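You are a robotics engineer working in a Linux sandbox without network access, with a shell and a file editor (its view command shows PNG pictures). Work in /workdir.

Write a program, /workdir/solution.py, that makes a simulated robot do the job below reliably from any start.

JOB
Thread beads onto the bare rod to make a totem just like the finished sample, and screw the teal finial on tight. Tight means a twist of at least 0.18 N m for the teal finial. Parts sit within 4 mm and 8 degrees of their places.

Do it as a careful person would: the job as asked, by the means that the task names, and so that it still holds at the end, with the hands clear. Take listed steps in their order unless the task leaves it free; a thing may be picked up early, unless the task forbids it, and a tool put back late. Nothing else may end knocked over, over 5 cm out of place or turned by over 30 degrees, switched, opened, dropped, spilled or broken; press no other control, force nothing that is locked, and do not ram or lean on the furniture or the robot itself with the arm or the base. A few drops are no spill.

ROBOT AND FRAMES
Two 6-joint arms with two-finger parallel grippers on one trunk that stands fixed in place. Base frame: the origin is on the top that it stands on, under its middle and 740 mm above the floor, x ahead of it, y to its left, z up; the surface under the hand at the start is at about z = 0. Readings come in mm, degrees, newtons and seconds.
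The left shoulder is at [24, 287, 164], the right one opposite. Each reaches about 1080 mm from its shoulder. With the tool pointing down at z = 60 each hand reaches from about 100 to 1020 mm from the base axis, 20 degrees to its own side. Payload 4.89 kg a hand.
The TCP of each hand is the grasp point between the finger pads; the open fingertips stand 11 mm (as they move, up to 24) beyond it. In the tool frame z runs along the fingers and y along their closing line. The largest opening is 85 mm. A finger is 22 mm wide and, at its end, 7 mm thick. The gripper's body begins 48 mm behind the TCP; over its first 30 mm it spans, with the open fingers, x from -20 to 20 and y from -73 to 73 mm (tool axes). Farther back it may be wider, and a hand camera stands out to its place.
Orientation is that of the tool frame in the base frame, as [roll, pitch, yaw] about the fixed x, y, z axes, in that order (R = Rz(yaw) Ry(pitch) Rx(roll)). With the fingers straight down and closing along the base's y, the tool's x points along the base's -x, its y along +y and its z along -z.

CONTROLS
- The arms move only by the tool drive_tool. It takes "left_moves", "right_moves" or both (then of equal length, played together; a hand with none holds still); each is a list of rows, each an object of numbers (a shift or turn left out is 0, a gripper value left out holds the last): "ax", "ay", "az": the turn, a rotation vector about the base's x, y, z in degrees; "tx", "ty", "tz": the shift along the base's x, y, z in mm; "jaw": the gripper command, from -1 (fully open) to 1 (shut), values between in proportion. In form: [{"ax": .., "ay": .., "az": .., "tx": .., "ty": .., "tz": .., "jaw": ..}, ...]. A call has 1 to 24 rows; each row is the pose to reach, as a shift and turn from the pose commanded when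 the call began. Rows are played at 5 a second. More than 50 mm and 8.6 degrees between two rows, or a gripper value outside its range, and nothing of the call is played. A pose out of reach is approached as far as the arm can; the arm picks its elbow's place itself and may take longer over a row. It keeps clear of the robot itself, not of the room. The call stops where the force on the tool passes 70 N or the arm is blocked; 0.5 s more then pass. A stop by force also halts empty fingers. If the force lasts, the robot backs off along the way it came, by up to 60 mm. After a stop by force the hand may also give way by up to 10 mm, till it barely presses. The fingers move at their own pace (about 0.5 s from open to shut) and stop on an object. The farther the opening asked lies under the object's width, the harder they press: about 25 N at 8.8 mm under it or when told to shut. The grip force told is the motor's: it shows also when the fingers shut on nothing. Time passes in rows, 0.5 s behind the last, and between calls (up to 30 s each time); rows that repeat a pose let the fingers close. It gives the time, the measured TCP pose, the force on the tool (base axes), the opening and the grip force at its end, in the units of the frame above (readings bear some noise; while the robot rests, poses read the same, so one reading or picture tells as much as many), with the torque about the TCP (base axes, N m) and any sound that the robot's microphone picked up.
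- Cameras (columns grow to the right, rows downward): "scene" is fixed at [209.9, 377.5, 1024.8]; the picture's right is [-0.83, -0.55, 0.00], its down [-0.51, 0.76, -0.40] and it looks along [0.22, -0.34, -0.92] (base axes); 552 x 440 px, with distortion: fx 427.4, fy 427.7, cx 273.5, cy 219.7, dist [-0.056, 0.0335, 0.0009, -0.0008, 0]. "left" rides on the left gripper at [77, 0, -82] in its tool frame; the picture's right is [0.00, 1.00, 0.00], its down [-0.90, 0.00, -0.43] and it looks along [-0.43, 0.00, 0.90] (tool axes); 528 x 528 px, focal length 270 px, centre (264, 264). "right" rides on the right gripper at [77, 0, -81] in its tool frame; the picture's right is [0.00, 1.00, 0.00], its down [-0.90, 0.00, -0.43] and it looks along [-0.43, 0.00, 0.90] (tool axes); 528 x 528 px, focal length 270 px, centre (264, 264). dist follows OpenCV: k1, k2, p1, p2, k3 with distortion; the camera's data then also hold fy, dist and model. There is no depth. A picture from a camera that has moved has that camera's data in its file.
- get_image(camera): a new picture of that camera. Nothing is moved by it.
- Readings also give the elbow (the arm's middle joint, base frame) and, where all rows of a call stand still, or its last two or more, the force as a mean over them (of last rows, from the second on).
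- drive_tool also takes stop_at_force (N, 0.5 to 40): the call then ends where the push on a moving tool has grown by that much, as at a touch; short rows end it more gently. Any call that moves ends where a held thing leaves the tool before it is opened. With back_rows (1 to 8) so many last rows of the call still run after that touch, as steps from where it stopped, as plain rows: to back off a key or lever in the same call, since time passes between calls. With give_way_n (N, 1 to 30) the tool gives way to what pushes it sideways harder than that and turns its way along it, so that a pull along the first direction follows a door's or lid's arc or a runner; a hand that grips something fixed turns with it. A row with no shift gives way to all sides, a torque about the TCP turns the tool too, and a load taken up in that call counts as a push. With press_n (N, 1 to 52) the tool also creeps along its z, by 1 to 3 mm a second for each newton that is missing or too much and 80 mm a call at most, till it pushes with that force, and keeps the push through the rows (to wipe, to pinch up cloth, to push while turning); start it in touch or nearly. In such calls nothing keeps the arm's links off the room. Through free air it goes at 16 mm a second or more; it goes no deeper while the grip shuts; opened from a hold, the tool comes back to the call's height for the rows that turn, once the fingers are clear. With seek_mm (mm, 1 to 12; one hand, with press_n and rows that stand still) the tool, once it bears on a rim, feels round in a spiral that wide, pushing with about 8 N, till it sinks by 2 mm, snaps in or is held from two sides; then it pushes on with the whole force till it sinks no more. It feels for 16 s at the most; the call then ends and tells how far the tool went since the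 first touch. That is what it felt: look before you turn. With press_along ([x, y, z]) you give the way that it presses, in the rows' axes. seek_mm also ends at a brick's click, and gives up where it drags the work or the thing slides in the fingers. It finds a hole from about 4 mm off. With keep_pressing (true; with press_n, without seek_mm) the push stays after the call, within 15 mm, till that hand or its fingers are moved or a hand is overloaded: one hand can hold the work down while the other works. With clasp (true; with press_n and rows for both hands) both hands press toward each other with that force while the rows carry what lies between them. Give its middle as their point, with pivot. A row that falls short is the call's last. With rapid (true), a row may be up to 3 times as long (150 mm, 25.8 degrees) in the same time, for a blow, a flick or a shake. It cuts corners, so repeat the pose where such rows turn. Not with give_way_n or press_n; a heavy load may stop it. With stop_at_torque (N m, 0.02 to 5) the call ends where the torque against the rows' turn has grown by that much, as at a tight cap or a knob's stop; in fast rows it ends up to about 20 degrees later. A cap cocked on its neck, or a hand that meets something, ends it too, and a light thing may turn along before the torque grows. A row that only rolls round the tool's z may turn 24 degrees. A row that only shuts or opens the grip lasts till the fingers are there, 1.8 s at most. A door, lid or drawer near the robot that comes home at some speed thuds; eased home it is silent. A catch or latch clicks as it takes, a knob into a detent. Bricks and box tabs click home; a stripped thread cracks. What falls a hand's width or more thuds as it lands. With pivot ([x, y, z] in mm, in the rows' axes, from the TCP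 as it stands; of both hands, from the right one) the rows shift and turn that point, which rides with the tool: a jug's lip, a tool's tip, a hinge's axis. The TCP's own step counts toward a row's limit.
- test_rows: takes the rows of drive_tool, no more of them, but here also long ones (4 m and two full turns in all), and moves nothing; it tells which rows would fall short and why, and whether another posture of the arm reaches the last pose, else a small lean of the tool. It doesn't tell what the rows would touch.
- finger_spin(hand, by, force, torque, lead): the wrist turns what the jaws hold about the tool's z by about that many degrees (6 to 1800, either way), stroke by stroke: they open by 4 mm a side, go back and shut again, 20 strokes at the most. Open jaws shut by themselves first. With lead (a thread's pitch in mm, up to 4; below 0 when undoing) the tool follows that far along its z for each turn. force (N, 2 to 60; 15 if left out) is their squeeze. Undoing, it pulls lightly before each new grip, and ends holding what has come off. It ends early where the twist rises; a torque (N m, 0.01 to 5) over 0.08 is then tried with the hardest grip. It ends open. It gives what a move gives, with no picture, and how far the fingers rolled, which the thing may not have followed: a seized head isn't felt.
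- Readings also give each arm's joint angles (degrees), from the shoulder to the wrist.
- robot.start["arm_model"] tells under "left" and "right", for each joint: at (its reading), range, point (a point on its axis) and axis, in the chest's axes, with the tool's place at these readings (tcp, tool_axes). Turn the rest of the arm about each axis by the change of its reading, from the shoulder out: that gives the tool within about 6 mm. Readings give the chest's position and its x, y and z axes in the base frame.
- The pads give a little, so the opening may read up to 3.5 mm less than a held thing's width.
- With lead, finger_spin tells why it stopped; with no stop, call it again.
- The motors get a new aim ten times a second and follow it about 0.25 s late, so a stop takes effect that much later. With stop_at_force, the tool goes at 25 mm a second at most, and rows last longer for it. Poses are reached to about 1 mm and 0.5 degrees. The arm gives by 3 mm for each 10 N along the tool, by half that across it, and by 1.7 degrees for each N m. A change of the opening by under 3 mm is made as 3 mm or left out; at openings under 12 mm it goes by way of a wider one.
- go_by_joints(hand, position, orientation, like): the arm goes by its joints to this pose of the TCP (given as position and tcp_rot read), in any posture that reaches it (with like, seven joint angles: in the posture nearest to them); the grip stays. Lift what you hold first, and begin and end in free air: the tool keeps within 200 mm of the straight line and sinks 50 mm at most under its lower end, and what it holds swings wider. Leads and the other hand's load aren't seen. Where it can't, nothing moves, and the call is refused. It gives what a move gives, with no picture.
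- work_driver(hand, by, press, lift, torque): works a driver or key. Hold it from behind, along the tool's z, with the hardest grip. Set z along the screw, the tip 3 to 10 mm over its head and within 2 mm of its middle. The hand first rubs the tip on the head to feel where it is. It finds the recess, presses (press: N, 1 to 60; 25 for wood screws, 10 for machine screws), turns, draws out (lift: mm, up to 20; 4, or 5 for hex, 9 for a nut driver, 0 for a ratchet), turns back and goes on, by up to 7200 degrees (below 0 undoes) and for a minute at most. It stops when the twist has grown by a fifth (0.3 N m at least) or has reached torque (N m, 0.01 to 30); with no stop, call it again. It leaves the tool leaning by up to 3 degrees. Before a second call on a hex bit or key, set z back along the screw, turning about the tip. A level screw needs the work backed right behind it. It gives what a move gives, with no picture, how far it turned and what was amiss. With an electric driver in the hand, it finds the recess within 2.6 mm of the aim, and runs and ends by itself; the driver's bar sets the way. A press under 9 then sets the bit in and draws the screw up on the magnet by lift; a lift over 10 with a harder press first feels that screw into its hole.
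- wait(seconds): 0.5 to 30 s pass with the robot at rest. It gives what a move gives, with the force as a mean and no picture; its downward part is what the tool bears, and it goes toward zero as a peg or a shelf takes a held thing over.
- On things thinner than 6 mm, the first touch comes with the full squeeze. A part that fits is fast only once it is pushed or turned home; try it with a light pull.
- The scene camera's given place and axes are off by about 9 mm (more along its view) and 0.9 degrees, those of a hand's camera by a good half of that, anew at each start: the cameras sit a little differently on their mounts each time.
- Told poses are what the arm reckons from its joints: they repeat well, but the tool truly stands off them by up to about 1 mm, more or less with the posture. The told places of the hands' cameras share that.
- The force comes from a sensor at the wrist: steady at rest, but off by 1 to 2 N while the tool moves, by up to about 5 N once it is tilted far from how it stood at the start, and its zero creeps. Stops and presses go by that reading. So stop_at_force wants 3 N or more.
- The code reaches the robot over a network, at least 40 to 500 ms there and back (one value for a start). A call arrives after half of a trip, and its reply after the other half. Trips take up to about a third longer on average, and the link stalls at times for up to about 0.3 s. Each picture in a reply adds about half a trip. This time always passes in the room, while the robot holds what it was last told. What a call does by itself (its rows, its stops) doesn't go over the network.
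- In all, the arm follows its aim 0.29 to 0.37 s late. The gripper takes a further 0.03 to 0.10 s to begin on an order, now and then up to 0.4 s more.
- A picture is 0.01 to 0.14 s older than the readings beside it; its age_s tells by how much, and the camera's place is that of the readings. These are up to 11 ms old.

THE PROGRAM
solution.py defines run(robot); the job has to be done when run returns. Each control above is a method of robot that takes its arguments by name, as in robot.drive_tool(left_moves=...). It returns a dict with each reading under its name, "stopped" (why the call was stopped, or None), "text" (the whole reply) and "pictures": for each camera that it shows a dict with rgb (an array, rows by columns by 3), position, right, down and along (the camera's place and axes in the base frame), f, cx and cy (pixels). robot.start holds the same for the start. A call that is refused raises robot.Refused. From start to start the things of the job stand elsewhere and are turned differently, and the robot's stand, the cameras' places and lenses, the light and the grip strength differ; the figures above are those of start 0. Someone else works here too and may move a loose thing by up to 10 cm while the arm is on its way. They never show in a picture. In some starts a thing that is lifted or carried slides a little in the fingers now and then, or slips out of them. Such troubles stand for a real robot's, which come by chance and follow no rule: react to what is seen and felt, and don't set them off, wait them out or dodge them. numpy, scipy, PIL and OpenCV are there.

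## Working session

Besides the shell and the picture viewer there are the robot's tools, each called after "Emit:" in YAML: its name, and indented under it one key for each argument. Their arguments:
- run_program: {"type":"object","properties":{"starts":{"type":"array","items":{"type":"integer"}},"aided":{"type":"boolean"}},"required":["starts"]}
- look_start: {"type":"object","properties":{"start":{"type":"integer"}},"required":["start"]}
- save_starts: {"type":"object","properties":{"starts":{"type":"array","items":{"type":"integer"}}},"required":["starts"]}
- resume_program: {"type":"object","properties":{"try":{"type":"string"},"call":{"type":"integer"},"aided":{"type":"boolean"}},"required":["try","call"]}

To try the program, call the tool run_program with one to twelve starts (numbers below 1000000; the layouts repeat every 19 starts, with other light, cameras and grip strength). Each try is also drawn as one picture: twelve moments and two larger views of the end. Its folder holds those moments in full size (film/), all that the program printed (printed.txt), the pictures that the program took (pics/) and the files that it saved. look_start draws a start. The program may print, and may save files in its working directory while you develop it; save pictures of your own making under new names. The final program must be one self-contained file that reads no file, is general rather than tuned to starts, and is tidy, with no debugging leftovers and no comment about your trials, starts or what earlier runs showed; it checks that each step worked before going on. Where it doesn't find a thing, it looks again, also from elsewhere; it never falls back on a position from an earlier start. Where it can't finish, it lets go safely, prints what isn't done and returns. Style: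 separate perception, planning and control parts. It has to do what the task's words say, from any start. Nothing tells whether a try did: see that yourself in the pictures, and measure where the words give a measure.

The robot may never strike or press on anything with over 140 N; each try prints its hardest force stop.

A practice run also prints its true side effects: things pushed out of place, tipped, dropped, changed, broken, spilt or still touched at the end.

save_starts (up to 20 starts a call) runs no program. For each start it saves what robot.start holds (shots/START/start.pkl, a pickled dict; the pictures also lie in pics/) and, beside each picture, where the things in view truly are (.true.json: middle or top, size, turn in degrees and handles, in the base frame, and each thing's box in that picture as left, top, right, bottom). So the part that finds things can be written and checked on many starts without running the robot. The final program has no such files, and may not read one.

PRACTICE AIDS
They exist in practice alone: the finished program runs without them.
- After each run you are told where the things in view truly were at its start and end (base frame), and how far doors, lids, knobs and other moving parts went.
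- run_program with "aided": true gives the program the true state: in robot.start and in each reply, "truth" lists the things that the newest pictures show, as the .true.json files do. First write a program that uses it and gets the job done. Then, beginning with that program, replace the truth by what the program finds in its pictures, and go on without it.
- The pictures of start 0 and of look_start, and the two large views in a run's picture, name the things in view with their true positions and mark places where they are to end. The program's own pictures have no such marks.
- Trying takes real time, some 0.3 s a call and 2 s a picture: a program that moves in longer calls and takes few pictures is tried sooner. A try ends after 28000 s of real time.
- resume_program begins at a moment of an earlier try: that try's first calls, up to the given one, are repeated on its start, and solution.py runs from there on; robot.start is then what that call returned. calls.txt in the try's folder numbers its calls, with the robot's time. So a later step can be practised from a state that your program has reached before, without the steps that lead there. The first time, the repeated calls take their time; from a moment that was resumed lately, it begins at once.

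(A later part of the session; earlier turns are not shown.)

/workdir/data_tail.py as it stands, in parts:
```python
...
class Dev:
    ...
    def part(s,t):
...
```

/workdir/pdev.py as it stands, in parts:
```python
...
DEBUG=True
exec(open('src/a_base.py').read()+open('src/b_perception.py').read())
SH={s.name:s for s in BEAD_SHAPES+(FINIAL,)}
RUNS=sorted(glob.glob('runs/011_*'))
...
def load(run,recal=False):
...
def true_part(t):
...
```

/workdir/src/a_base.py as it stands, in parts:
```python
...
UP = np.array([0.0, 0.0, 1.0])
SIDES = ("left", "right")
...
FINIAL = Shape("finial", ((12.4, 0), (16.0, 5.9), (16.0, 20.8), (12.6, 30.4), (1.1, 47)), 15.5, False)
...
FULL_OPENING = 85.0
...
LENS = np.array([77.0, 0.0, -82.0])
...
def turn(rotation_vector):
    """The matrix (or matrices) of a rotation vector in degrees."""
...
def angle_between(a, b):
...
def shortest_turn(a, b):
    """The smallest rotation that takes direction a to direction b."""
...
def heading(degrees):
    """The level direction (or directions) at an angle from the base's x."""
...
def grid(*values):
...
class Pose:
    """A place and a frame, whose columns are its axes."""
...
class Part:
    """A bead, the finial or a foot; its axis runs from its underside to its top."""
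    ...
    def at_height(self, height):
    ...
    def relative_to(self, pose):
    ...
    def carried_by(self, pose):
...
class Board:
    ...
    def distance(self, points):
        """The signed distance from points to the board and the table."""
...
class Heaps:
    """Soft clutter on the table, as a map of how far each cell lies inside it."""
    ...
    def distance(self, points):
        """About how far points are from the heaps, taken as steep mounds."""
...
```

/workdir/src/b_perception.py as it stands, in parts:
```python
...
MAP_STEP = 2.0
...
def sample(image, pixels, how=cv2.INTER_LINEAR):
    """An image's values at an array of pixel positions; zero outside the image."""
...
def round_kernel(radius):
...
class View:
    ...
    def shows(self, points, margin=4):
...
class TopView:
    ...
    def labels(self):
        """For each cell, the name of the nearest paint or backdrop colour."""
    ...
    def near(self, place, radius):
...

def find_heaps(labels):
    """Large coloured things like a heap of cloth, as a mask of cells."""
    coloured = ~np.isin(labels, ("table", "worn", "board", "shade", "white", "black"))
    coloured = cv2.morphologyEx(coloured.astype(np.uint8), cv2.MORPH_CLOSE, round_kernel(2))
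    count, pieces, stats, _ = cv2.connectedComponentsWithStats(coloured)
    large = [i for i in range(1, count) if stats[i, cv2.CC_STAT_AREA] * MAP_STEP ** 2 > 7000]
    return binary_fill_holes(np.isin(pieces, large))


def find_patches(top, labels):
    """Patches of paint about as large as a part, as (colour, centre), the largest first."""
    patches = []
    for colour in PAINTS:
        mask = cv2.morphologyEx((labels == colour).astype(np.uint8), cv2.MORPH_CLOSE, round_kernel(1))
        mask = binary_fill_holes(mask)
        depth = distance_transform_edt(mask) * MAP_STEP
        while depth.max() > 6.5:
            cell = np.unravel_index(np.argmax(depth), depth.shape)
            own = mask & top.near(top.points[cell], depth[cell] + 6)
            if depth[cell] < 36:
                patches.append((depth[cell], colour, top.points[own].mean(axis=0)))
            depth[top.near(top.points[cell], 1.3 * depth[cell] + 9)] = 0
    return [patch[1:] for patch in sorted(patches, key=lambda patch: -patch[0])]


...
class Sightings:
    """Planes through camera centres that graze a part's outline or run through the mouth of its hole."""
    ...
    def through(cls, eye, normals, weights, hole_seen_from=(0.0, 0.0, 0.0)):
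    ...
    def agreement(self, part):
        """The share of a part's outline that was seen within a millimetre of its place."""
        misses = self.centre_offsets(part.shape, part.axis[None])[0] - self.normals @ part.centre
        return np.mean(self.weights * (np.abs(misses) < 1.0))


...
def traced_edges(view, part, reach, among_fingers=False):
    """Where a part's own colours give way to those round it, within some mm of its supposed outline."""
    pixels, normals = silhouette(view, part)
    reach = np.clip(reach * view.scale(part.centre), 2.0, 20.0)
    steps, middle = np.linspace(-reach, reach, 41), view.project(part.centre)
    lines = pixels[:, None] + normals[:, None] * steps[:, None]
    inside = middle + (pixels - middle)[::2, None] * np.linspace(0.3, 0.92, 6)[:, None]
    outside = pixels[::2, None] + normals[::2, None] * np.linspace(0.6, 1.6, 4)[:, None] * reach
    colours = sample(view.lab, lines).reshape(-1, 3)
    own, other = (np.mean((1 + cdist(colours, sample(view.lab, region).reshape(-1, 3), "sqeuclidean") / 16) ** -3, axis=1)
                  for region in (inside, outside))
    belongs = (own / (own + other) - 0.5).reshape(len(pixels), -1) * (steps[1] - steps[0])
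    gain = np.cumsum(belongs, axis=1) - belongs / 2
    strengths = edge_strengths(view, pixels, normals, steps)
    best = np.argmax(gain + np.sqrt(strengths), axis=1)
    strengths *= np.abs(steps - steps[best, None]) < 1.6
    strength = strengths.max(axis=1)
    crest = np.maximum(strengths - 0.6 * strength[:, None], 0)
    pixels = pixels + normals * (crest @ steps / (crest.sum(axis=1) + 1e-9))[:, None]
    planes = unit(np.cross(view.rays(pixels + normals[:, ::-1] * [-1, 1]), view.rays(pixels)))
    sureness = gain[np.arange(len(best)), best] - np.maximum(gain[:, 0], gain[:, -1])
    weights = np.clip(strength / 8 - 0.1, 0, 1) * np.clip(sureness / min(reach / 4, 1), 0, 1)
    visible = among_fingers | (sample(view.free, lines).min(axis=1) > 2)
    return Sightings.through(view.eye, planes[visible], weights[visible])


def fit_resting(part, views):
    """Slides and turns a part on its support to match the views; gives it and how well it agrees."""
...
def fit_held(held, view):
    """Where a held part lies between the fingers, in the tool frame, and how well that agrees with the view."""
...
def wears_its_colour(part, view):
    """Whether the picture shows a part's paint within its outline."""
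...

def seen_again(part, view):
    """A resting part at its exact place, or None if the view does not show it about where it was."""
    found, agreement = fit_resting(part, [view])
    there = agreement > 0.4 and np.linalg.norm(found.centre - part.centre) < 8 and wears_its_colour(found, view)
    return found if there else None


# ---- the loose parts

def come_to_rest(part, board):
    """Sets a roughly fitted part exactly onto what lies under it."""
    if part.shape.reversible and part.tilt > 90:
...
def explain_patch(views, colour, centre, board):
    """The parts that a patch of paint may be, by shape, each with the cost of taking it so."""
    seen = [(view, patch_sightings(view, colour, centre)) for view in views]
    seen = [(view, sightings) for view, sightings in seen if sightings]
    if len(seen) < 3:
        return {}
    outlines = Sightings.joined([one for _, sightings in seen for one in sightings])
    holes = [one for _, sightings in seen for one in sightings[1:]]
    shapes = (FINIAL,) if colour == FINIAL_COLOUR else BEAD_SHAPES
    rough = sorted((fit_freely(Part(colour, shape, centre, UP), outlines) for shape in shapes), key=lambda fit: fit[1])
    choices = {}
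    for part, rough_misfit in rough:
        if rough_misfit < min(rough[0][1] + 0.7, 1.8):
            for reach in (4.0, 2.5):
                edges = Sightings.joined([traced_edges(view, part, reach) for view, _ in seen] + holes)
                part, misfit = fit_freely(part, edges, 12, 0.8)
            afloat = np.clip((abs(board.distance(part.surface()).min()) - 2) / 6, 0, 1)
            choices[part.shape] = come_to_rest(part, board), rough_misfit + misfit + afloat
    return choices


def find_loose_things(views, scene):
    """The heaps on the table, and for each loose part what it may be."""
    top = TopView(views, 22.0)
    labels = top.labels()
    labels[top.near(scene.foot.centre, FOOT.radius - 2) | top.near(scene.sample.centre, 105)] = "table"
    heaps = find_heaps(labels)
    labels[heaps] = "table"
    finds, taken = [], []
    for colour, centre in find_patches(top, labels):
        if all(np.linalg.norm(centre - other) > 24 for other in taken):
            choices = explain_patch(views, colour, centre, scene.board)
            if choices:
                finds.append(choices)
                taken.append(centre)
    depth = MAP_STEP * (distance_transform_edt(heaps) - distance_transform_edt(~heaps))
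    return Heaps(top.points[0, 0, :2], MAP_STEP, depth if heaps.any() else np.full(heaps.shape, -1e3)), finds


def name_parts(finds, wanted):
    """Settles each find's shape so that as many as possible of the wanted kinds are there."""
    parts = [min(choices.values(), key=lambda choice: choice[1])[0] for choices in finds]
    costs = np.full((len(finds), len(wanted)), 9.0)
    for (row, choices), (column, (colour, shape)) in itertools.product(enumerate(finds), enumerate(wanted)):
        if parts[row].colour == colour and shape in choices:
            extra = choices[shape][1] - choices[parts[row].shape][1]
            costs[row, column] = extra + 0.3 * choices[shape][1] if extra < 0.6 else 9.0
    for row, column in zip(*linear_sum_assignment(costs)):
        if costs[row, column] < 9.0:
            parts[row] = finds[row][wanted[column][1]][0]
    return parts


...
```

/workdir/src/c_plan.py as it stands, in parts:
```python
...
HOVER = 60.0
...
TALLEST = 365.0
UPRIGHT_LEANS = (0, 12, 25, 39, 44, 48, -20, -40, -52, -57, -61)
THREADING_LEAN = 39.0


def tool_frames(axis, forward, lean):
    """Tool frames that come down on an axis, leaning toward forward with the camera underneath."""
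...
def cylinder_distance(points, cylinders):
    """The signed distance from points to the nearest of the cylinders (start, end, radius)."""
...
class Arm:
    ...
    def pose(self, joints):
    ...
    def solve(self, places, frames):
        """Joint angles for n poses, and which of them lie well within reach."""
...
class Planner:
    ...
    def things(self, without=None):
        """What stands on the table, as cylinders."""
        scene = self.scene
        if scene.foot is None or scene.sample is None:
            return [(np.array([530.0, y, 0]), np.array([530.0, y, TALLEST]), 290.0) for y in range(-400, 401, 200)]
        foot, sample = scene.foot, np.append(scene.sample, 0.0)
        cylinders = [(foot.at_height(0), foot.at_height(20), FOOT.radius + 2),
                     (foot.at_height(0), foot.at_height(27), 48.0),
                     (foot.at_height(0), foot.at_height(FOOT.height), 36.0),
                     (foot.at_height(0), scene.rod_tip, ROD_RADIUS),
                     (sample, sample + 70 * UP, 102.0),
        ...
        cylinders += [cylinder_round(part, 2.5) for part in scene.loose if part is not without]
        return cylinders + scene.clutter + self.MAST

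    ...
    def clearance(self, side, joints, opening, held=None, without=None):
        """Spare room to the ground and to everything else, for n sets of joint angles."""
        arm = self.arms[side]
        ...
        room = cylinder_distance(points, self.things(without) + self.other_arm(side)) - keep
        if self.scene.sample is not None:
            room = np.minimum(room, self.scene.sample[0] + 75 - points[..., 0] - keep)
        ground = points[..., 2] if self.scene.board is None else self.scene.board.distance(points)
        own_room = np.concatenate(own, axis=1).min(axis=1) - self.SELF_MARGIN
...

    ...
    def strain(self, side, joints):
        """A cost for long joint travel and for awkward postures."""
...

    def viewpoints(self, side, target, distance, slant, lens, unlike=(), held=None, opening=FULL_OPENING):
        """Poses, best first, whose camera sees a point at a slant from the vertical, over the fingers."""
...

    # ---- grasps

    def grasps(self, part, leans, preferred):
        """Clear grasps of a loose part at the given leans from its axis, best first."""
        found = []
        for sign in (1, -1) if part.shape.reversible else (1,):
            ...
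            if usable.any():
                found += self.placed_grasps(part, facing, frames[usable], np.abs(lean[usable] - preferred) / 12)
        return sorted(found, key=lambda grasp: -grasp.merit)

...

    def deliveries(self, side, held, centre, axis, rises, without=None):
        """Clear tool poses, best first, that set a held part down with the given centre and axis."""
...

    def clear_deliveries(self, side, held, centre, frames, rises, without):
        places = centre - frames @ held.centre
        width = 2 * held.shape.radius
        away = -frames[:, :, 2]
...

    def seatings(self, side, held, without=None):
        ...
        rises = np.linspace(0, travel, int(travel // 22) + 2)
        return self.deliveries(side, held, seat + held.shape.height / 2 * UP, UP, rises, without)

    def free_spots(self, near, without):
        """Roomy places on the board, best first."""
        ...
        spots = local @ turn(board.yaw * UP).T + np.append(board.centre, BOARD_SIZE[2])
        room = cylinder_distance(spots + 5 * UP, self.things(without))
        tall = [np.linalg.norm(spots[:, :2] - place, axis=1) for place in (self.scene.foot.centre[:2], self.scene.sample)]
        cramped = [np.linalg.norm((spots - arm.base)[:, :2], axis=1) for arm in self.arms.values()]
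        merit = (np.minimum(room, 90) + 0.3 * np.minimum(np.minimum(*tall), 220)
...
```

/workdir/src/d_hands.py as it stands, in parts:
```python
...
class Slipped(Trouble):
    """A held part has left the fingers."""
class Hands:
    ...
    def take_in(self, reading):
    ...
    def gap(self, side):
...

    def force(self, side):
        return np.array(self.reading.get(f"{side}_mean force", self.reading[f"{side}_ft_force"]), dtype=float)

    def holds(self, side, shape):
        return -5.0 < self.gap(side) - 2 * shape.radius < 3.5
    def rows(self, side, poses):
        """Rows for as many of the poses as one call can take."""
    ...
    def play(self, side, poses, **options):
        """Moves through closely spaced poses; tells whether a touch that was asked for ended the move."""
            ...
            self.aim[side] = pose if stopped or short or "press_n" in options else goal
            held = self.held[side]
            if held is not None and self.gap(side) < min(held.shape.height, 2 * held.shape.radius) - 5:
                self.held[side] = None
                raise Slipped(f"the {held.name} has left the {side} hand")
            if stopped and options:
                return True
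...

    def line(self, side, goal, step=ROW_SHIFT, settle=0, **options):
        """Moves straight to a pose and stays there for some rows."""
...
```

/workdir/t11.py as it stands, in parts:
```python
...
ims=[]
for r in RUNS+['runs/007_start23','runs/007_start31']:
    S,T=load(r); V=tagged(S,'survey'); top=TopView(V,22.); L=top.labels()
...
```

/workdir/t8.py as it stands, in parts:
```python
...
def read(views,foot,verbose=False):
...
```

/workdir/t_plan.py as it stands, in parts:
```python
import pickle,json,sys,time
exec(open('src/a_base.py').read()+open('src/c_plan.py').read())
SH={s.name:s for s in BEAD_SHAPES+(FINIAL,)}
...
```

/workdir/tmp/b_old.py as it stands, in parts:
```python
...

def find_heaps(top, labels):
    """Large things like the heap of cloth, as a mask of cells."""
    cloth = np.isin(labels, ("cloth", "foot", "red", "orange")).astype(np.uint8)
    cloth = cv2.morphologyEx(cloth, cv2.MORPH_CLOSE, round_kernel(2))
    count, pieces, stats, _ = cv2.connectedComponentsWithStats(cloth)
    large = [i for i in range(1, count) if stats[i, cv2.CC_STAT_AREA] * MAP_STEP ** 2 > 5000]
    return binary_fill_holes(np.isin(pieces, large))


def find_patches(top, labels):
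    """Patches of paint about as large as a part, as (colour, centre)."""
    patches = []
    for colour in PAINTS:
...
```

```bash
cd /workdir && python - <<'E'
s=open('src/b_perception.py').read()
s=s.replace('''            if depth[cell] < 36:
                patches.append((depth[cell], colour, top.points[own].mean(axis=0)))
''','''            core = labels[top.near(top.points[cell], 0.8 * depth[cell])]
            if depth[cell] < 36 and np.mean(core == colour) > 0.4:
                patches.append((depth[cell], colour, top.points[own].mean(axis=0)))
''')
open('src/b_perception.py','w').write(s)
E
python t10.py
```

```text
19 8s 15 foot [-0.6 -0.3] sample [0.5 0. ] True [65, 60, 56, 55, 55]
    red drum [160. -65.  18.] [-0.   0.4  0.8] tilt 32 32 {'drum': 0.84}
    hover black ring ok False moved 1 agree 0.38 True
    least agreement [(0.38, 'black ring', 1.4), (0.46, 'white disc', 1.0), (0.68, 'blue disc', 1.7)] max err 1.7 false []
21 9s 14 foot [ 0.2 -1.3] sample [ 0.7 -0.8] True [96, 89, 89, 87, 87]
    green cone [ 206. -255.   21.] [ 0.4 -1.2  0.3] tilt 28 26 {'cone': 0.74}
    teal finial [329. -52.  27.] [ 0.2 -1.3  0.5] tilt 107 106 {'finial': 0.87}Traceback (most recent call last):
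  File "/workdir/t10.py", line 24, in <module>
    p=next(p for p in sc.loose if p.name==s['name']); t=s['T'].get(p.name+' bead') or s['T'][p.name]
StopIteration
```

```bash
cd /workdir && python - <<'E'
s=open('src/b_perception.py').read()
old=s[s.index('def find_heaps'):s.index('def find_patches')]
s=s.replace(old,'''def find_heaps(top, labels):
    """Large coloured things like a heap of cloth."""
    coloured = ~np.isin(labels, ("table", "worn", "board", "shade", "white", "black"))
    coloured = cv2.morphologyEx(coloured.astype(np.uint8), cv2.MORPH_CLOSE, round_kernel(2))
    count, pieces, stats, _ = cv2.connectedComponentsWithStats(coloured)
    large = [i for i in range(1, count) if stats[i, cv2.CC_STAT_AREA] * MAP_STEP ** 2 > 5000]
    mask = binary_fill_holes(np.isin(pieces, large))
    depth = distance_transform_edt(mask) - distance_transform_edt(~mask) if large else np.full(mask.shape, -500.0)
    return Heaps(top.points[0, 0, :2], MAP_STEP, MAP_STEP * depth)


''')
old=s[s.index('    heaps = find_heaps(labels)'):s.index('def name_parts')]
s=s.replace(old,'''    finds, taken = [], []
    for colour, centre in find_patches(top, labels):
        if all(np.linalg.norm(centre - other) > 24 for other in taken):
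            choices = explain_patch(views, colour, centre, scene.board)
            if choices:
                finds.append(choices)
                taken.append(centre)
                labels[top.near(centre, max(shape.radius for shape in choices) + 4)] = "table"
    return find_heaps(top, labels), finds


''')
s=s.replace('''            choices[part.shape] = come_to_rest(part, board), rough_misfit + misfit + afloat
''','''            if rough_misfit + misfit + afloat < 2.6:
                choices[part.shape] = come_to_rest(part, board), rough_misfit + misfit + afloat
''')
s=s.replace("agreement > 0.4 and","agreement > 0.3 and")
open('src/b_perception.py','w').write(s)
E
python t10.py
```

```text
19 9s 15 foot [-0.6 -0.3] sample [0.5 0. ] True [65, 60, 56, 55, 55]
    red drum [160. -65.  18.] [-0.   0.4  0.8] tilt 32 32 {'drum': 0.84}
    least agreement [(0.38, 'black ring', 1.4), (0.46, 'white disc', 1.0), (0.68, 'blue disc', 1.7)] max err 1.7 false [('red drum', (0, -9, 0), array([-1., -6.,  1.])), ('blue disc', (0, 20, 0), array([ 1., 15., -1.])), ('orange cone', (0, -9, 0), array([-2., -7., -0.]))]
21 9s 15 foot [ 0.2 -1.3] sample [ 0.7 -0.8] True [96, 89, 89, 87, 87]
    green cone [ 206. -255.   21.] [ 0.4 -1.2  0.3] tilt 28 26 {'cone': 0.74}
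    yellow ball [385. 473.  20.] [ 1.4 -0.2  0.6] tilt 90 90 {'ball': 0.68, 'ring': 0.92}
    teal finial [329. -52.  27.] [ 0.2 -1.3  0.5] tilt 107 106 {'finial': 0.87}
    least agreement [(0.51, 'black ring', 0.6), (0.61, 'white ring', 0.1), (0.64, 'white disc', 0.6)] max err 1.1 false [('green drum', (0, -9, 0), array([ 2., -3.,  0.])), ('orange cone', (0, -9, 0), array([-2., -7., -0.]))]
22 9s 15 foot [-0.1 -1.3] sample [-0.8 -0.6] True [99, 90, 89, 88, 88]
    teal finial [498. -34.  26.] [ 0.2 -0.5  0.4] tilt 108 106 {'finial': 0.82}
    least agreement [(0.41, 'black ring', 1.2), (0.43, 'white disc', 1.7), (0.53, 'white ring', 2.1)] max err 2.1 false [('white ring', (0, -9, 0), array([ -2., -12.,   0.])), ('orange cone', (0, -9, 0), array([-5., -8., -0.]))]
26 9s 15 foot [-0.2 -1. ] sample [ 0.5 -1.2] True [96, 89, 89, 88, 88]
    teal finial [ 348. -124.   26.] [-0.8 -0.3  0.2] tilt 110 106 {'finial': 0.8}
    red drum [186. 226.  15.] [-0.1 -1.   0.2] tilt 90 90 {'drum': 1.05}
    least agreement [(0.45, 'black ring', 0.2), (0.46, 'white disc', 0.4), (0.58, 'green cone', 0.8)] max err 1.1 false [('orange cone', (0, -9, 0), array([-3., -6., -0.]))]
27 9s 15 foot [-0.9  0.4] sample [-1.1  1.4] True [93, 87, 87, 85, 85]
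    teal finial [ 341. -135.   26.] [-0.4 -0.1  0.4] tilt 108 106 {'finial': 0.83}
    red drum [137.  38.  15.] [-0.5 -0.1  0.2] tilt 90 90 {'drum': 0.99}
    least agreement [(0.36, 'black ring', 0.3), (0.55, 'white disc', 1.3), (0.64, 'blue disc', 0.4)] max err 1.4 false [('green cone', (0, -9, 0), array([-0., -8., -0.])), ('white ring', (12, 0, 0), array([8., 1., 0.]))]
29 8s 15 foot [ 0.2 -0.5] sample [ 0.6 -0.3] True [64, 63, 57, 55, 55]
    blue ball [198.  60.  19.] [ 0.9 -0.5  0.8] tilt 29 27 {'ball': 0.61, 'ring': 1.26}
    teal finial [ 380. -265.   27.] [0.2 1.  1.2] tilt 101 106 {'finial': 0.88}
    hover black ring ok False moved 1 agree 0.20 True
    least agreement [(0.2, 'black ring', 0.3), (0.54, 'white disc', 0.3), (0.75, 'blue ball', 1.0)] max err 1.9 false [('white ring', (0, -9, 0), array([ 1., -9.,  0.]))]
30 9s 15 foot [-0.4 -0.7] sample [-1.5 -0.9] True [90, 86, 84, 83, 82]
    green cone [ 199. -329.   19.] [-0.6 -0.4  0.4] tilt 22 20 {'cone': 0.71}
    red ring [ 407. -358.   14.] [-0.  -0.8  0.1] tilt 27 26 {'ring': 0.83}
    teal finial [ 379. -164.   26.] [ 1.2 -0.9  0.2] tilt 110 106 {'finial': 1.23}
    hover black ring ok False moved 1 agree 0.28 True
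    least agreement [(0.28, 'black ring', 0.3), (0.48, 'white disc', 0.2), (0.58, 'green ball', 0.9)] max err 1.2 false [('red ring', (12, 0, 0), array([ 7., -0.,  0.])), ('yellow disc', (0, 20, 0), array([ 1., 12., -1.]))]
37 10s 15 foot [-0.5 -0.2] sample [ 0.5 -0.3] True [80, 73, 73, 70, 70]
    green cone [ 153. -262.   20.] [-0.1  0.1 -0.2] tilt 23 23 {'cone': 0.62}
    teal finial [ 356. -149.   26.] [ 0.1 -0.4  0.3] tilt 109 106 {'finial': 0.84}
    red drum [144. -93.  15.] [-1.1  0.2  0.2] tilt 90 90 {'drum': 1.45}
    least agreement [(0.36, 'black ring', 0.3), (0.48, 'white disc', 0.3), (0.57, 'green ball', 1.4)] max err 1.4 false [('white ring', (12, 0, 0), array([10.,  2.,  0.]))]
```

```bash
cd /workdir && sed -i 's/return np.mean(self.weights \* (np.abs(misses) < 1.0))/return np.mean(np.minimum(4 * self.weights, 1) * (np.abs(misses) < 1.0))/' src/b_perception.py && cat > t12.py <<'E'
from t10 import *
good=[];bad=[]
for r in RUNS+['runs/007_start23','runs/007_start31']:
    S,T=load(r)
    for s in S:
        if s['tag'] not in('hover','seated'): continue
        t=next(t for t in s['reply']['truth'] if t['name'].startswith(s['name']))
        if t['tilt']%180>3: continue
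        p=true_part(t); v=s['view']
        if not v.shows(p.centre[None]).all(): continue
        q,a=fit_resting(replace(p,centre=p.centre+[1,-1,0]),[v]); good.append((round(float(a),2),s['tag'],p.name,r[-2:],bool(wears_its_colour(q,v)),round(float(np.linalg.norm((q.centre-p.centre)[:2])),1)))
        for d in ((12,0,0),(0,20,0),(-40,30,0),(0,-9,0)):
            q,a=fit_resting(replace(p,centre=p.centre+d),[v])
            if np.linalg.norm((q.centre-p.centre)[:2])>3.5 and wears_its_colour(q,v): bad.append((round(float(a),2),s['tag'],p.name,round(float(np.linalg.norm((q.centre-p.centre)[:2])),1)))
for g in sorted(good)[:14]: print(g)
print([g for g in good if not g[4] or g[5]>2.5])
print(sorted(bad)[::-1][:12])
E
python t12.py
```

```text
(0.33, 'hover', 'black ring', '29', True, 0.3)
(0.46, 'seated', 'white disc', '31', True, 1.1)
(0.48, 'hover', 'white disc', '26', True, 0.4)
(0.48, 'seated', 'white disc', '23', True, 1.0)
(0.5, 'hover', 'white disc', '30', True, 0.2)
(0.51, 'hover', 'white disc', '37', True, 0.3)
(0.54, 'hover', 'white disc', '22', True, 1.7)
(0.56, 'hover', 'black ring', '37', True, 0.3)
(0.56, 'hover', 'white disc', '23', True, 1.2)
(0.58, 'hover', 'black ring', '19', True, 1.4)
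(0.58, 'hover', 'black ring', '22', True, 1.2)
(0.58, 'hover', 'white disc', '19', True, 1.0)
(0.58, 'hover', 'white disc', '29', True, 0.3)
(0.59, 'hover', 'black ring', '26', True, 0.2)
[]
[(0.52, 'hover', 'yellow ball', 4.9), (0.45, 'hover', 'orange cone', 7.8), (0.45, 'hover', 'orange cone', 6.8), (0.44, 'hover', 'orange cone', 7.0), (0.43, 'seated', 'red drum', 9.9), (0.43, 'hover', 'white ring', 9.9), (0.43, 'hover', 'white ring', 8.2), (0.41, 'hover', 'orange cone', 7.0), (0.4, 'hover', 'white ring', 11.9), (0.4, 'hover', 'white ring', 9.3), (0.4, 'hover', 'red ring', 8.7), (0.4, 'hover', 'green cone', 7.7)]
```

```bash
cd /workdir && python - <<'E'
s=open('src/b_perception.py').read()
old=s[s.index('def seen_again'):s.index('# ---- the loose parts')]
s=s.replace(old,'''def seen_again(part, view):
    """A resting part at its exact place, or None if the view does not show it about where it was."""
    fits = [fit_resting(replace(part, centre=part.centre + shift), [view])
            for shift in grid((0, -11, 11), (0, -11, 11), (0,))]
    distances = [np.linalg.norm(found.centre - part.centre) for found, _ in fits]
    best = np.argmax([agreement - 0.01 * min(distance, 10) for (_, agreement), distance in zip(fits, distances)])
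    found, agreement = fits[best]
    return found if agreement > (0.25 if distances[best] < 3.5 else 0.5) and wears_its_colour(found, view) else None


''')
s=s.replace("    return Sightings.through(view.eye, planes[visible], weights[visible])","    return Sightings.through(view.eye, planes, weights * visible)")
open('src/b_perception.py','w').write(s)
E
cat > t12.py <<'E'
from t10 import *
good=[];bad=[]; n=0
for r in RUNS+['runs/007_start23','runs/007_start31']:
    S,T=load(r)
    for s in S:
        if s['tag'] not in('hover','seated'): continue
        t=next(t for t in s['reply']['truth'] if t['name'].startswith(s['name']))
        if t['tilt']%180>3: continue
        p=true_part(t); v=s['view']
        if not v.shows(p.centre[None]).all(): continue
        n+=1
        q=seen_again(replace(p,centre=p.centre+[1,-1,0]),v)
        if q is None or np.linalg.norm((q.centre-p.centre)[:2])>2.3: print('miss',r[-2:],s['tag'],p.name,q and q.centre-p.centre)
        for d in ((12,0,0),(0,22,0),(-40,30,0),(0,-9,0)):
            q=seen_again(replace(p,centre=p.centre+d),v)
            if q and np.linalg.norm((q.centre-p.centre)[:2])>3: print('false',r[-2:],s['tag'],p.name,d,np.round(q.centre-p.centre))
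print(n)
E
time python t12.py
```

```text
false 23 seated black ring (-40, 30, 0) [-54.  35.  -0.]
miss 31 seated red drum [-1.96335029 -1.25790696 -0.00000087]
154
real	1m37.378s
user	1m35.888s
sys	0m1.294s
```

```bash
cd /workdir && cat > t6.py <<'E'
from pdev import *
rng=np.random.default_rng(0); rows=[]
for run in ('runs/007_start23','runs/007_start31'):
  S,T=load(run)
  for s in S:
    if s['tag'] not in ('over','lift'): continue
    v=s['view']; t=next(t for t in s['reply']['truth'] if t['name'].startswith(s['name']))
    p=Part(*s['name'].split()[:1],SH[s['name'].split()[1]],np.array(t['centre']),UP); held=p.relative_to(v.tool); held.centre[1]=0
    t0=time.time(); q,a=fit_held(held,v); t0=time.time()-t0
    sp=[]
    for k in range(4):
        h2=replace(held,centre=held.centre+rng.uniform(-7,7,3)*[1,0,1],axis=turn([0,rng.uniform(-15,15),0])@held.axis)
        q2,a2=fit_held(h2,v); sp.append((round(float(np.linalg.norm(q2.centre-held.centre)),1),round(float(angle_between(q2.axis,held.axis))),round(float(a2),2)))
    e=np.linalg.norm(q.centre-held.centre); an=angle_between(q.axis,held.axis); rows.append((e,an,a))
    if e>1.8 or an>3 or a<0.6 or max(x[0] for x in sp)>2.5 or max(x[1] for x in sp)>5: print(run[-2:],s['tag'],'%-12s'%s['name'],'err %.1f %.0f agree %.2f'%(e,an,a),sp)
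print(np.round(np.percentile(rows,[10,50,90],axis=0),2),t0)
E
python t6.py
```

```text
23 lift blue disc    err 1.5 0 agree 0.89 [(1.9, 1, 0.88), (1.5, 0, 0.86), (3.0, 1, 0.91), (2.5, 1, 0.9)]
23 lift white ring   err 1.5 0 agree 0.52 [(13.4, 0, 0.58), (2.4, 1, 0.53), (1.5, 0, 0.51), (1.4, 0, 0.53)]
23 lift black ring   err 1.3 1 agree 0.51 [(6.8, 9, 0.6), (17.2, 10, 0.67), (2.1, 1, 0.49), (7.1, 11, 0.54)]
23 lift blue ball    err 1.1 0 agree 0.56 [(1.3, 1, 0.56), (1.3, 0, 0.58), (1.7, 0, 0.57), (0.5, 0, 0.56)]
31 over blue disc    err 2.4 1 agree 1.00 [(2.0, 1, 1.0), (2.5, 1, 1.0), (1.9, 1, 1.0), (2.4, 5, 0.7)]
31 lift red drum     err 2.3 1 agree 0.75 [(3.0, 2, 0.75), (2.3, 1, 0.75), (2.3, 2, 0.75), (2.5, 2, 0.75)]
31 over green cone   err 0.3 0 agree 0.98 [(0.2, 0, 1.0), (0.6, 0, 0.98), (7.1, 7, 0.4), (0.2, 0, 0.98)]
31 lift yellow ball  err 7.0 8 agree 0.68 [(3.2, 8, 0.65), (6.9, 9, 0.68), (0.7, 2, 0.49), (7.2, 9, 0.66)]
31 lift black ring   err 4.0 1 agree 0.76 [(3.2, 1, 0.76), (2.9, 1, 0.76), (4.0, 1, 0.76), (4.5, 1, 0.75)]
31 over black ring   err 0.7 0 agree 0.75 [(0.7, 1, 0.75), (1.0, 0, 0.73), (1.9, 0, 0.76), (4.8, 2, 0.69)]
31 lift green drum   err 1.9 1 agree 0.75 [(2.5, 2, 0.74), (2.7, 2, 0.74), (2.0, 2, 0.75), (1.7, 1, 0.75)]
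31 lift blue ball    err 2.0 1 agree 0.75 [(1.2, 1, 0.73), (1.1, 8, 0.73), (2.2, 1, 0.76), (2.4, 1, 0.76)]
[[0.65 0.   0.71]
 [1.13 0.   0.86]
 [1.97 1.   1.  ]] 0.07557511329650879
```

```bash
cd /workdir && python - <<'E'
s=open('src/c_plan.py').read()
s=s.replace('''UPRIGHT_LEANS = (0, 12, 25, 39, 44, 48, -20, -40, -52, -57, -61)
THREADING_LEAN = 39.0
''','''THREADING_LEANS = (39, 44, 48, -52, -57)
SHIFTING_LEANS = (25, 0, 12, 39, 44, 48, -20, -40, -52, -57, -61)
# Where the left hand looks at the table from, as x, y, heading and lean; the right hand mirrors it.
SURVEY = ((400, 400, 0, -12), (440, 380, 80, -15), (480, 200, 20, -30), (400, 30, 0, -12),
          (330, 130, -20, -28), (370, 230, -85, -12), (360, 220, 0, 12))
SURVEY_SHIFTS = ((0, 0, 0, 0), (-25, 30, 15, 0), (25, -20, -12, -5))
SURVEY_HEIGHT = 430.0
''')
s=s.replace('''        if scene.foot is None or scene.sample is None:
''','''        if scene.heaps is None:
''')
s=s.replace("foot, sample = scene.foot, np.append(scene.sample, 0.0)","foot, sample = scene.foot, scene.sample.centre * [1, 1, 0]")
s=s.replace("return cylinders + scene.clutter + self.MAST","return cylinders + self.MAST")
s=s.replace('''        if self.scene.sample is not None:
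            room = np.minimum(room, self.scene.sample[0] + 75 - points[..., 0] - keep)
''','''        if self.scene.heaps is not None:
            wall = self.scene.sample.centre[0] + 75 - points[..., 0]
            room = np.minimum(room, np.minimum(wall, self.scene.heaps.distance(points)) - keep)
''')
old=s[s.index('    def viewpoints('):s.index('    # ---- grasps')]
s=s.replace(old,'''    def survey_poses(self, side, number):
        """Poses that together see the whole table; they differ from one survey to the next."""
        outward = -self.arms[side].mirror
        stations = np.add(SURVEY, SURVEY_SHIFTS[number % len(SURVEY_SHIFTS)])
        return [Pose(np.array([x, outward * y, SURVEY_HEIGHT]), tool_frames(UP, heading(outward * yaw), lean))
                for x, y, yaw, lean in stations.astype(float)]

    def viewpoints(self, target, distance, slant, unlike=()):
        """Hands and poses, best first, whose camera sees a point at a slant from the vertical."""
        yaws, scales, steeper = grid(np.arange(-180, 180, 10), (0.8, 1.0, 1.3), (0, 10, 20, 32)).T
        sight = tool_frames(UP, heading(yaws), slant - steeper)[..., 2]
        frames = tool_frames(UP, heading(yaws), slant - steeper - 18)
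        eyes = target - sight * (distance * scales)[:, None]
        places = eyes - frames @ LENS
        line = target + (eyes - target)[:, None] * np.linspace(0.2, 1, 30)[:, None]
        blockers = [cylinder for cylinder in self.things() if cylinder_distance(target[None], [cylinder])[0] > 8]
        hidden = np.maximum(25 - cylinder_distance(line, blockers).min(axis=1), 0)
        cost = 8 * np.abs(scales - 1) + steeper / 3 + hidden / 3
        for direction in unlike:
            cost += np.maximum(35 - angle_between(sight, direction), 0) / 5
        found = []
        for side in SIDES:
            joints, reached = self.arms[side].solve(places, frames)
            rows = np.flatnonzero(reached)
            room = np.minimum(*self.clearance(side, joints[rows], FULL_OPENING))
            total = cost[rows] + self.strain(side, joints[rows])
            found += [(total[i], side, Pose(places[row], frames[row]))
                      for i, row in enumerate(rows) if room[i] > self.TRAVEL_MARGIN + 6]
        return [choice[1:] for choice in sorted(found, key=lambda choice: choice[0])[:8]]

''')
s=s.replace('''    def grasps(self, part, leans, preferred):
        """Clear grasps of a loose part at the given leans from its axis, best first."""
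''','''    def threading_grasps(self, part):
        """Grasps, best first, in which a part can go straight onto the rod."""
        return self.grasps_for(part, (0,) if part.shape is FINIAL else THREADING_LEANS, self.seatings)

    def shifting_grasps(self, part):
        """Grasps, best first, in which a part can be stood upright on a free spot."""
        return self.grasps_for(part, SHIFTING_LEANS, self.set_downs)

    def grasps_for(self, part, leans, deliveries):
        verdicts = {}
        for grasp in self.grasps(part, leans):
            hold = grasp.side, *np.round(grasp.held.axis, 1), *np.round(grasp.held.centre / 2)
            if hold not in verdicts:
                verdicts[hold] = any(deliveries(grasp.side, grasp.held, part))
            if verdicts[hold]:
                yield grasp

    def grasps(self, part, leans):
        """Clear grasps of a loose part at the given leans from its axis; the first lean is preferred."""
''').replace("np.abs(lean[usable] - preferred) / 12","np.abs(lean[usable] - leans[0]) / 12")
old=s[s.index('    def deliveries('):s.index('        places = centre - frames @ held.centre')]
s=s.replace(old,'''    def deliveries(self, side, held, support, rises, without):
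        """Clear tool poses, best first, that stand a held part upright on a point."""
        frames = turn(np.outer(np.arange(-180.0, 180.0, 10.0), UP)) @ shortest_turn(held.axis, UP)
''').replace("        places = centre - frames @ held.centre\n","        places = support - frames @ held.at_height(0)\n")
s=s.replace('''        return self.deliveries(side, held, seat + held.shape.height / 2 * UP, UP, rises, without)

    def free_spots(self, near, without):''','''        return self.deliveries(side, held, seat, rises, without)

    def set_downs(self, side, held, without=None):
        """Tool poses with a held part standing on a free spot of the board."""
        for spot in self.free_spots(self.arms[side].pose(self.joints[side]).place * [1, 1, 0], without):
            yield from self.deliveries(side, held, spot, np.array([0, 25, HOVER]), without)[:2]

    def free_spots(self, near, without):''')
s=s.replace('''        room = cylinder_distance(spots + 5 * UP, self.things(without))
        tall = [np.linalg.norm(spots[:, :2] - place, axis=1) for place in (self.scene.foot.centre[:2], self.scene.sample)]
''','''        room = np.minimum(cylinder_distance(spots + 5 * UP, self.things(without)), self.scene.heaps.distance(spots))
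        tall = [np.linalg.norm(spots - foot.centre, axis=1) for foot in (self.scene.foot, self.scene.sample)]
''')
open('src/c_plan.py','w').write(s)

s=open('src/d_hands.py').read()
old=s[s.index('    def force(self, side):'):s.index('    def holds(')]
s=s.replace(old,'''    def twist(self, side):
        """The torque about the vertical at the wrist, as a mean over a few readings."""
        return np.mean([self.robot.wait(seconds=0.5)[f"{side}_wrist_torque"][2] for _ in range(5)])

    def load(self, side):
        """The held part, in the base frame."""
        return self.held[side].carried_by(self.pose(side))

''')
old=s[s.index('            held = self.held[side]\n'):s.index('            if stopped and options:')]
s=s.replace(old,'''            if self.held[side] is not None:
                self.check_hold(side, stopped)
''')
s=s.replace('''    def line(self, side''','''    def check_hold(self, side, stopped):
        held = self.held[side]
        if stopped:
            self.take_in(self.robot.wait(seconds=0.5))
        if self.gap(side) < 1.4 * held.shape.radius:
            self.held[side] = None
            raise Slipped(f"the {held.name} has left the {side} hand")

    def line(self, side''')
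s=s.rstrip()+'''

    def press_down(self, side, force, **options):
        self.play(side, [self.aim[side]] * 3, press_n=force, press_along=[0, 0, -1], **options)

    def spin(self, side, degrees, **options):
        """Turns the held part stroke by stroke; tells whether the twist has ended that."""
        self.take_in(self.robot.finger_spin(hand=side, by=degrees, **options))
        self.aim[side] = self.pose(side)
        return "twist" in (self.reading["stopped"] or "")
'''
open('src/d_hands.py','w').write(s)
E
grep -n "spin" runs/0*/printed.txt | head -12 | cut -c1-400; cat fin_tail2.py | tail -30; cat fake.py | head -60
```

```text
runs/008_start23/printed.txt:5:spin [364.8, 74.3, 314.8] [-179.7, 0.0, 80.3] F [ 0.2 -0.2  0.1] T [0.03, 0.01, 0.0] gap 47.9 t 508.2 | [365.0, 74.0, 311.0] 86.0 0 [365.0, 74.0, 155.0] -90.0
runs/008_start23/printed.txt:7:spin [364.8, 74.4, 312.6] [179.6, 0.0, 80.1] F [ 0.5 -0.1  0.7] T [0.01, 0.02, 0.01] gap 47.9 t 558.3 | [365.0, 74.0, 309.0] 85.0 0 [365.0, 74.0, 155.0] -90.0
runs/008_start23/printed.txt:9:spin [365.1, 74.4, 310.5] [179.7, -0.1, 80.3] F [0.1 0.3 0.4] T [-0.03, 0.03, 0.0] gap 47.9 t 609.5 | [365.0, 74.0, 306.0] 84.0 0 [365.0, 74.0, 155.0] -90.0
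runs/008_start23/printed.txt:11:spin [364.7, 73.6, 310.7] [-179.0, -0.2, -93.1] F [ 0.1 -0.4 -0.1] T [0.01, -0.03, -0.02] gap 47.5 t 634.2 | [365.0, 74.0, 306.0] 29.0 0 [365.0, 74.0, 155.0] -90.0
runs/008_start23/printed.txt:13:spin [364.6, 73.7, 311.0] [-179.1, -0.2, -103.9] F [ 0.4  0.  -0.2] T [-0.04, 0.03, -0.02] gap 49.0 t 646.8 | [365.0, 74.0, 306.0] 17.0 0 [365.0, 74.0, 155.0] -90.0


def run(robot):
    H=Hands(robot); h='right'; H.opening[h]=0
    def rep(tag):
        L=H.reading; r=robot.get_image(camera=h); T={t['name']:t for t in r['truth']}
        f=T.get('teal finial',{}); g=T.get('totem foot',{})
        print(tag,L[h+'_tcp_rot'][2],'T',L[h+'_wrist_torque'],L[h+'_grasp_force'],'|',f.get('centre'),f.get('yaw'),f.get('tilt'),g.get('centre'),g.get('yaw'))
        if L['stopped'] or 'heard' in L['text']: print('    ',str(L['stopped'])[:200],[l for l in L['text'].split('\n') if not l.startswith(('left','right','chest','time'))])
    H.opening[h]=H.gap(h)
    print(H.joints[h]); p=H.aim[h]; H.line(h,Pose(p.place,turn(170*UP)@p.frame),settle=2); print(H.joints[h])
    H.set_opening(h,0); rep('shut')
    for i in range(22):
        p=H.aim[h]; H.play(h,[Pose(p.place-0.02*UP,turn(-6*UP)@p.frame)]*3); rep('t%d'%i)
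import pickle,json,sys
exec(open('solution.py').read())
class Fake:
    def __init__(s,n):
        s.start=pickle.load(open(f'shots/{n}/start.pkl','rb')); T={}
        for c in ['scene','left','right']:
            for t in json.load(open(f'shots/{n}/pics/000_{c}.true.json'))['things']: T[t['name']]=t
        s.start['truth']=list(T.values()); s.r=dict(s.start)
        s.A={h:Arm(s.start['arm_model'][h],np.array(s.start['chest position'])) for h in SIDES}
    def get_image(s,camera): return s.r
    def drive_tool(s,left_moves=None,right_moves=None,**kw):
        h='left' if left_moves else 'right'; r=(left_moves or right_moves)[-1]; s.r=dict(s.r)
        p=np.array(s.r[h+'_position'])+[r['tx'],r['ty'],r['tz']]; R=turn([r['ax'],r['ay'],r['az']])@Rotation.from_euler('xyz',s.r[h+'_tcp_rot'],degrees=True).as_matrix()
        q=s.A[h].solve(p[None],R[None])[0][0]
        s.r[h+'_position']=np.round(p,1); s.r[h+'_tcp_rot']=Rotation.from_matrix(R).as_euler('xyz',degrees=True); s.r[h+'_joint angles']=np.insert(q,2,0); s.r[h+'_finger_gap']=50
        return s.r
Hands.holds=lambda *a:True
run(Fake(int(sys.argv[1])))
```

```bash
cd /workdir && head -14 runs/008_start23/printed.txt | cut -c1-500; ls runs; cat runs/01[02]_start23/printed.txt runs/009_start23/printed.txt 2>/dev/null | cut -c1-200 | head -60
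```

```text
over [365.0, 74.3, 331.6] [179.9, 0.2, -100.1] F [-0.1  0.1 -0.3] T [-0.04, 0.01, 0.01] gap 32.4 t 461.9 | [365.0, 75.0, 328.0] 86.0 0 [365.0, 74.0, 155.0] -90.0
     None []
touch [365.2, 74.4, 317.8] [179.9, 0.2, -100.1] F [-0.1 -0.5 -0.1] T [-0.01, 0.02, 0.01] gap 32.4 t 465.4 | [365.0, 75.0, 315.0] 86.0 0 [365.0, 74.0, 155.0] -90.0
     None []
spin [364.8, 74.3, 314.8] [-179.7, 0.0, 80.3] F [ 0.2 -0.2  0.1] T [0.03, 0.01, 0.0] gap 47.9 t 508.2 | [365.0, 74.0, 311.0] 86.0 0 [365.0, 74.0, 155.0] -90.0
     None ['fingers rolled: 720.0', 'strokes: 5']
spin [364.8, 74.4, 312.6] [179.6, 0.0, 80.1] F [ 0.5 -0.1  0.7] T [0.01, 0.02, 0.01] gap 47.9 t 558.3 | [365.0, 74.0, 309.0] 85.0 0 [365.0, 74.0, 155.0] -90.0
     None ['fingers rolled: 720.0', 'strokes: 5']
spin [365.1, 74.4, 310.5] [179.7, -0.1, 80.3] F [0.1 0.3 0.4] T [-0.03, 0.03, 0.0] gap 47.9 t 609.5 | [365.0, 74.0, 306.0] 84.0 0 [365.0, 74.0, 155.0] -90.0
     None ['fingers rolled: 720.0', 'strokes: 5']
spin [364.7, 73.6, 310.7] [-179.0, -0.2, -93.1] F [ 0.1 -0.4 -0.1] T [0.01, -0.03, -0.02] gap 47.5 t 634.2 | [365.0, 74.0, 306.0] 29.0 0 [365.0, 74.0, 155.0] -90.0
     the twist at the wrist rose to the torque asked for ['fingers rolled: 36.0', 'strokes: 2', 'stopped: the twist at the wrist rose to the torque asked for']
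spin [364.6, 73.7, 311.0] [-179.1, -0.2, -103.9] F [ 0.4  0.  -0.2] T [-0.04, 0.03, -0.02] gap 49.0 t 646.8 | [365.0, 74.0, 306.0] 17.0 0 [365.0, 74.0, 155.0] -90.0
     the twist at the wrist rose to the torque asked for ['fingers rolled: 1.0', 'strokes: 2', 'stopped: the twist at the wrist rose to the torque asked for']
002_start0
003_start0
004_start0
005_start12
005_start4
006_start12
006_start4
007_start23
007_start31
008_start23
009_start23
010_start23
011_start19
011_start21
011_start22
011_start26
011_start27
011_start29
011_start30
011_start37
[ 45.1   9.9  84.8  95.1  90.2 145.3]
[ 44.8  10.3  84.   93.8  89.6 -25.1]
shut -110.1 T [0.01, 0.09, -0.01] 33.9 | [365.0, 74.0, 306.0] 82.0 0 [365.0, 74.0, 155.0] -90.0
t0 -115.7 T [-0.01, 0.02, 0.15] 33.8 | [365.0, 74.0, 306.0] 77.0 0 [365.0, 74.0, 155.0] -90.0
t1 -121.7 T [-0.04, 0.06, 0.17] 34.1 | [365.0, 74.0, 306.0] 71.0 0 [365.0, 74.0, 155.0] -90.0
t2 -127.6 T [-0.03, 0.07, 0.18] 33.8 | [365.0, 74.0, 306.0] 65.0 0 [365.0, 74.0, 155.0] -90.0
t3 -133.8 T [-0.1, 0.05, 0.16] 33.6 | [365.0, 74.0, 306.0] 58.0 0 [365.0, 74.0, 155.0] -90.0
t4 -139.8 T [-0.03, 0.04, 0.19] 33.9 | [365.0, 74.0, 306.0] 53.0 0 [365.0, 74.0, 155.0] -90.0
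t5 -145.8 T [0.01, -0.02, 0.2] 33.4 | [365.0, 74.0, 306.0] 47.0 0 [365.0, 74.0, 155.0] -90.0
t6 -151.6 T [-0.01, 0.07, 0.16] 33.6 | [365.0, 74.0, 306.0] 41.0 0 [365.0, 74.0, 155.0] -90.0
t7 -157.6 T [0.0, 0.0, 0.2] 34.0 | [365.0, 74.0, 306.0] 35.0 0 [365.0, 74.0, 155.0] -90.0
t8 -163.8 T [0.0, 0.06, 0.2] 33.6 | [365.0, 74.0, 306.0] 29.0 0 [365.0, 74.0, 155.0] -90.0
t9 -169.6 T [-0.05, 0.04, 0.19] 34.0 | [365.0, 74.0, 306.0] 23.0 0 [365.0, 74.0, 155.0] -90.0
t10 -175.8 T [-0.06, 0.1, 0.18] 33.4 | [365.0, 74.0, 306.0] 17.0 0 [365.0, 74.0, 155.0] -90.0
t11 178.5 T [0.06, 0.05, 0.2] 34.5 | [365.0, 74.0, 306.0] 11.0 0 [365.0, 74.0, 155.0] -90.0
t12 172.5 T [0.05, 0.01, 0.2] 33.3 | [365.0, 74.0, 306.0] 5.0 0 [365.0, 74.0, 155.0] -90.0
t13 166.3 T [-0.07, 0.05, 0.27] 34.1 | [365.0, 74.0, 306.0] -1.0 0 [365.0, 74.0, 155.0] -90.0
t14 160.4 T [-0.04, 0.0, 0.26] 33.8 | [365.0, 74.0, 306.0] -7.0 0 [365.0, 74.0, 155.0] -90.0
t15 154.5 T [-0.04, 0.04, 0.24] 34.1 | [365.0, 74.0, 306.0] -13.0 0 [365.0, 74.0, 155.0] -90.0
t16 148.4 T [-0.04, 0.1, 0.27] 33.2 | [365.0, 74.0, 306.0] -19.0 0 [365.0, 74.0, 155.0] -90.0
t17 142.5 T [0.08, 0.06, 0.27] 33.8 | [365.0, 74.0, 306.0] -24.0 0 [365.0, 74.0, 155.0] -90.0
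t18 136.8 T [0.0, 0.04, 0.4] 34.2 | [365.0, 74.0, 306.0] -28.0 0 [365.0, 74.0, 155.0] -90.0
t19 130.4 T [0.04, 0.05, 0.29] 33.6 | [365.0, 74.0, 306.0] -28.0 0 [365.0, 74.0, 155.0] -90.0
t20 124.5 T [-0.12, -0.02, 0.23] 33.5 | [365.0, 74.0, 306.0] -28.0 0 [365.0, 74.0, 155.0] -91.0
t21 118.2 T [-0.08, 0.08, 0.23] 33.6 | [365.0, 74.0, 306.0] -28.0 0 [365.0, 74.0, 155.0] -91.0
shut 79.8 T [-0.04, 0.07, 0.01] 33.5 | [365.0, 74.0, 306.0] 82.0 0 [365.0, 74.0, 155.0] -90.0
t0 74.4 T [-0.02, 0.09, 0.14] 33.9 | [365.0, 74.0, 306.0] 77.0 0 [365.0, 74.0, 155.0] -90.0
t1 68.1 T [-0.11, 0.05, 0.13] 33.4 | [365.0, 74.0, 306.0] 70.0 0 [365.0, 74.0, 155.0] -90.0
t2 62.3 T [-0.02, 0.06, 0.14] 33.6 | [365.0, 74.0, 306.0] 65.0 0 [365.0, 74.0, 155.0] -90.0
t3 56.2 T [-0.06, 0.09, 0.15] 34.0 | [365.0, 74.0, 306.0] 59.0 0 [365.0, 74.0, 155.0] -90.0
t4 50.4 T [-0.06, 0.08, 0.21] 34.0 | [365.0, 74.0, 306.0] 53.0 0 [365.0, 74.0, 155.0] -90.0
Traceback (most recent call last):
  File "solution.py", line 755, in run
    p=H.aim[h]; H.play(h,[Pose(p.place-0.02*UP,turn(-6*UP)@p.frame)]*3); rep('t%d'%i)
                ~~~~~~^^^^^^^^^^^^^^^^^^^^^^^^^^^^^^^^^^^^^^^^^^^^^^^^^
  File "solution.py", line 721, in play
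    raise Trouble(f"the {side} hand fell short: {stopped or 'it did not reach the pose'}")
<run_path>.Trouble: the right hand fell short: it did not reach the pose
```

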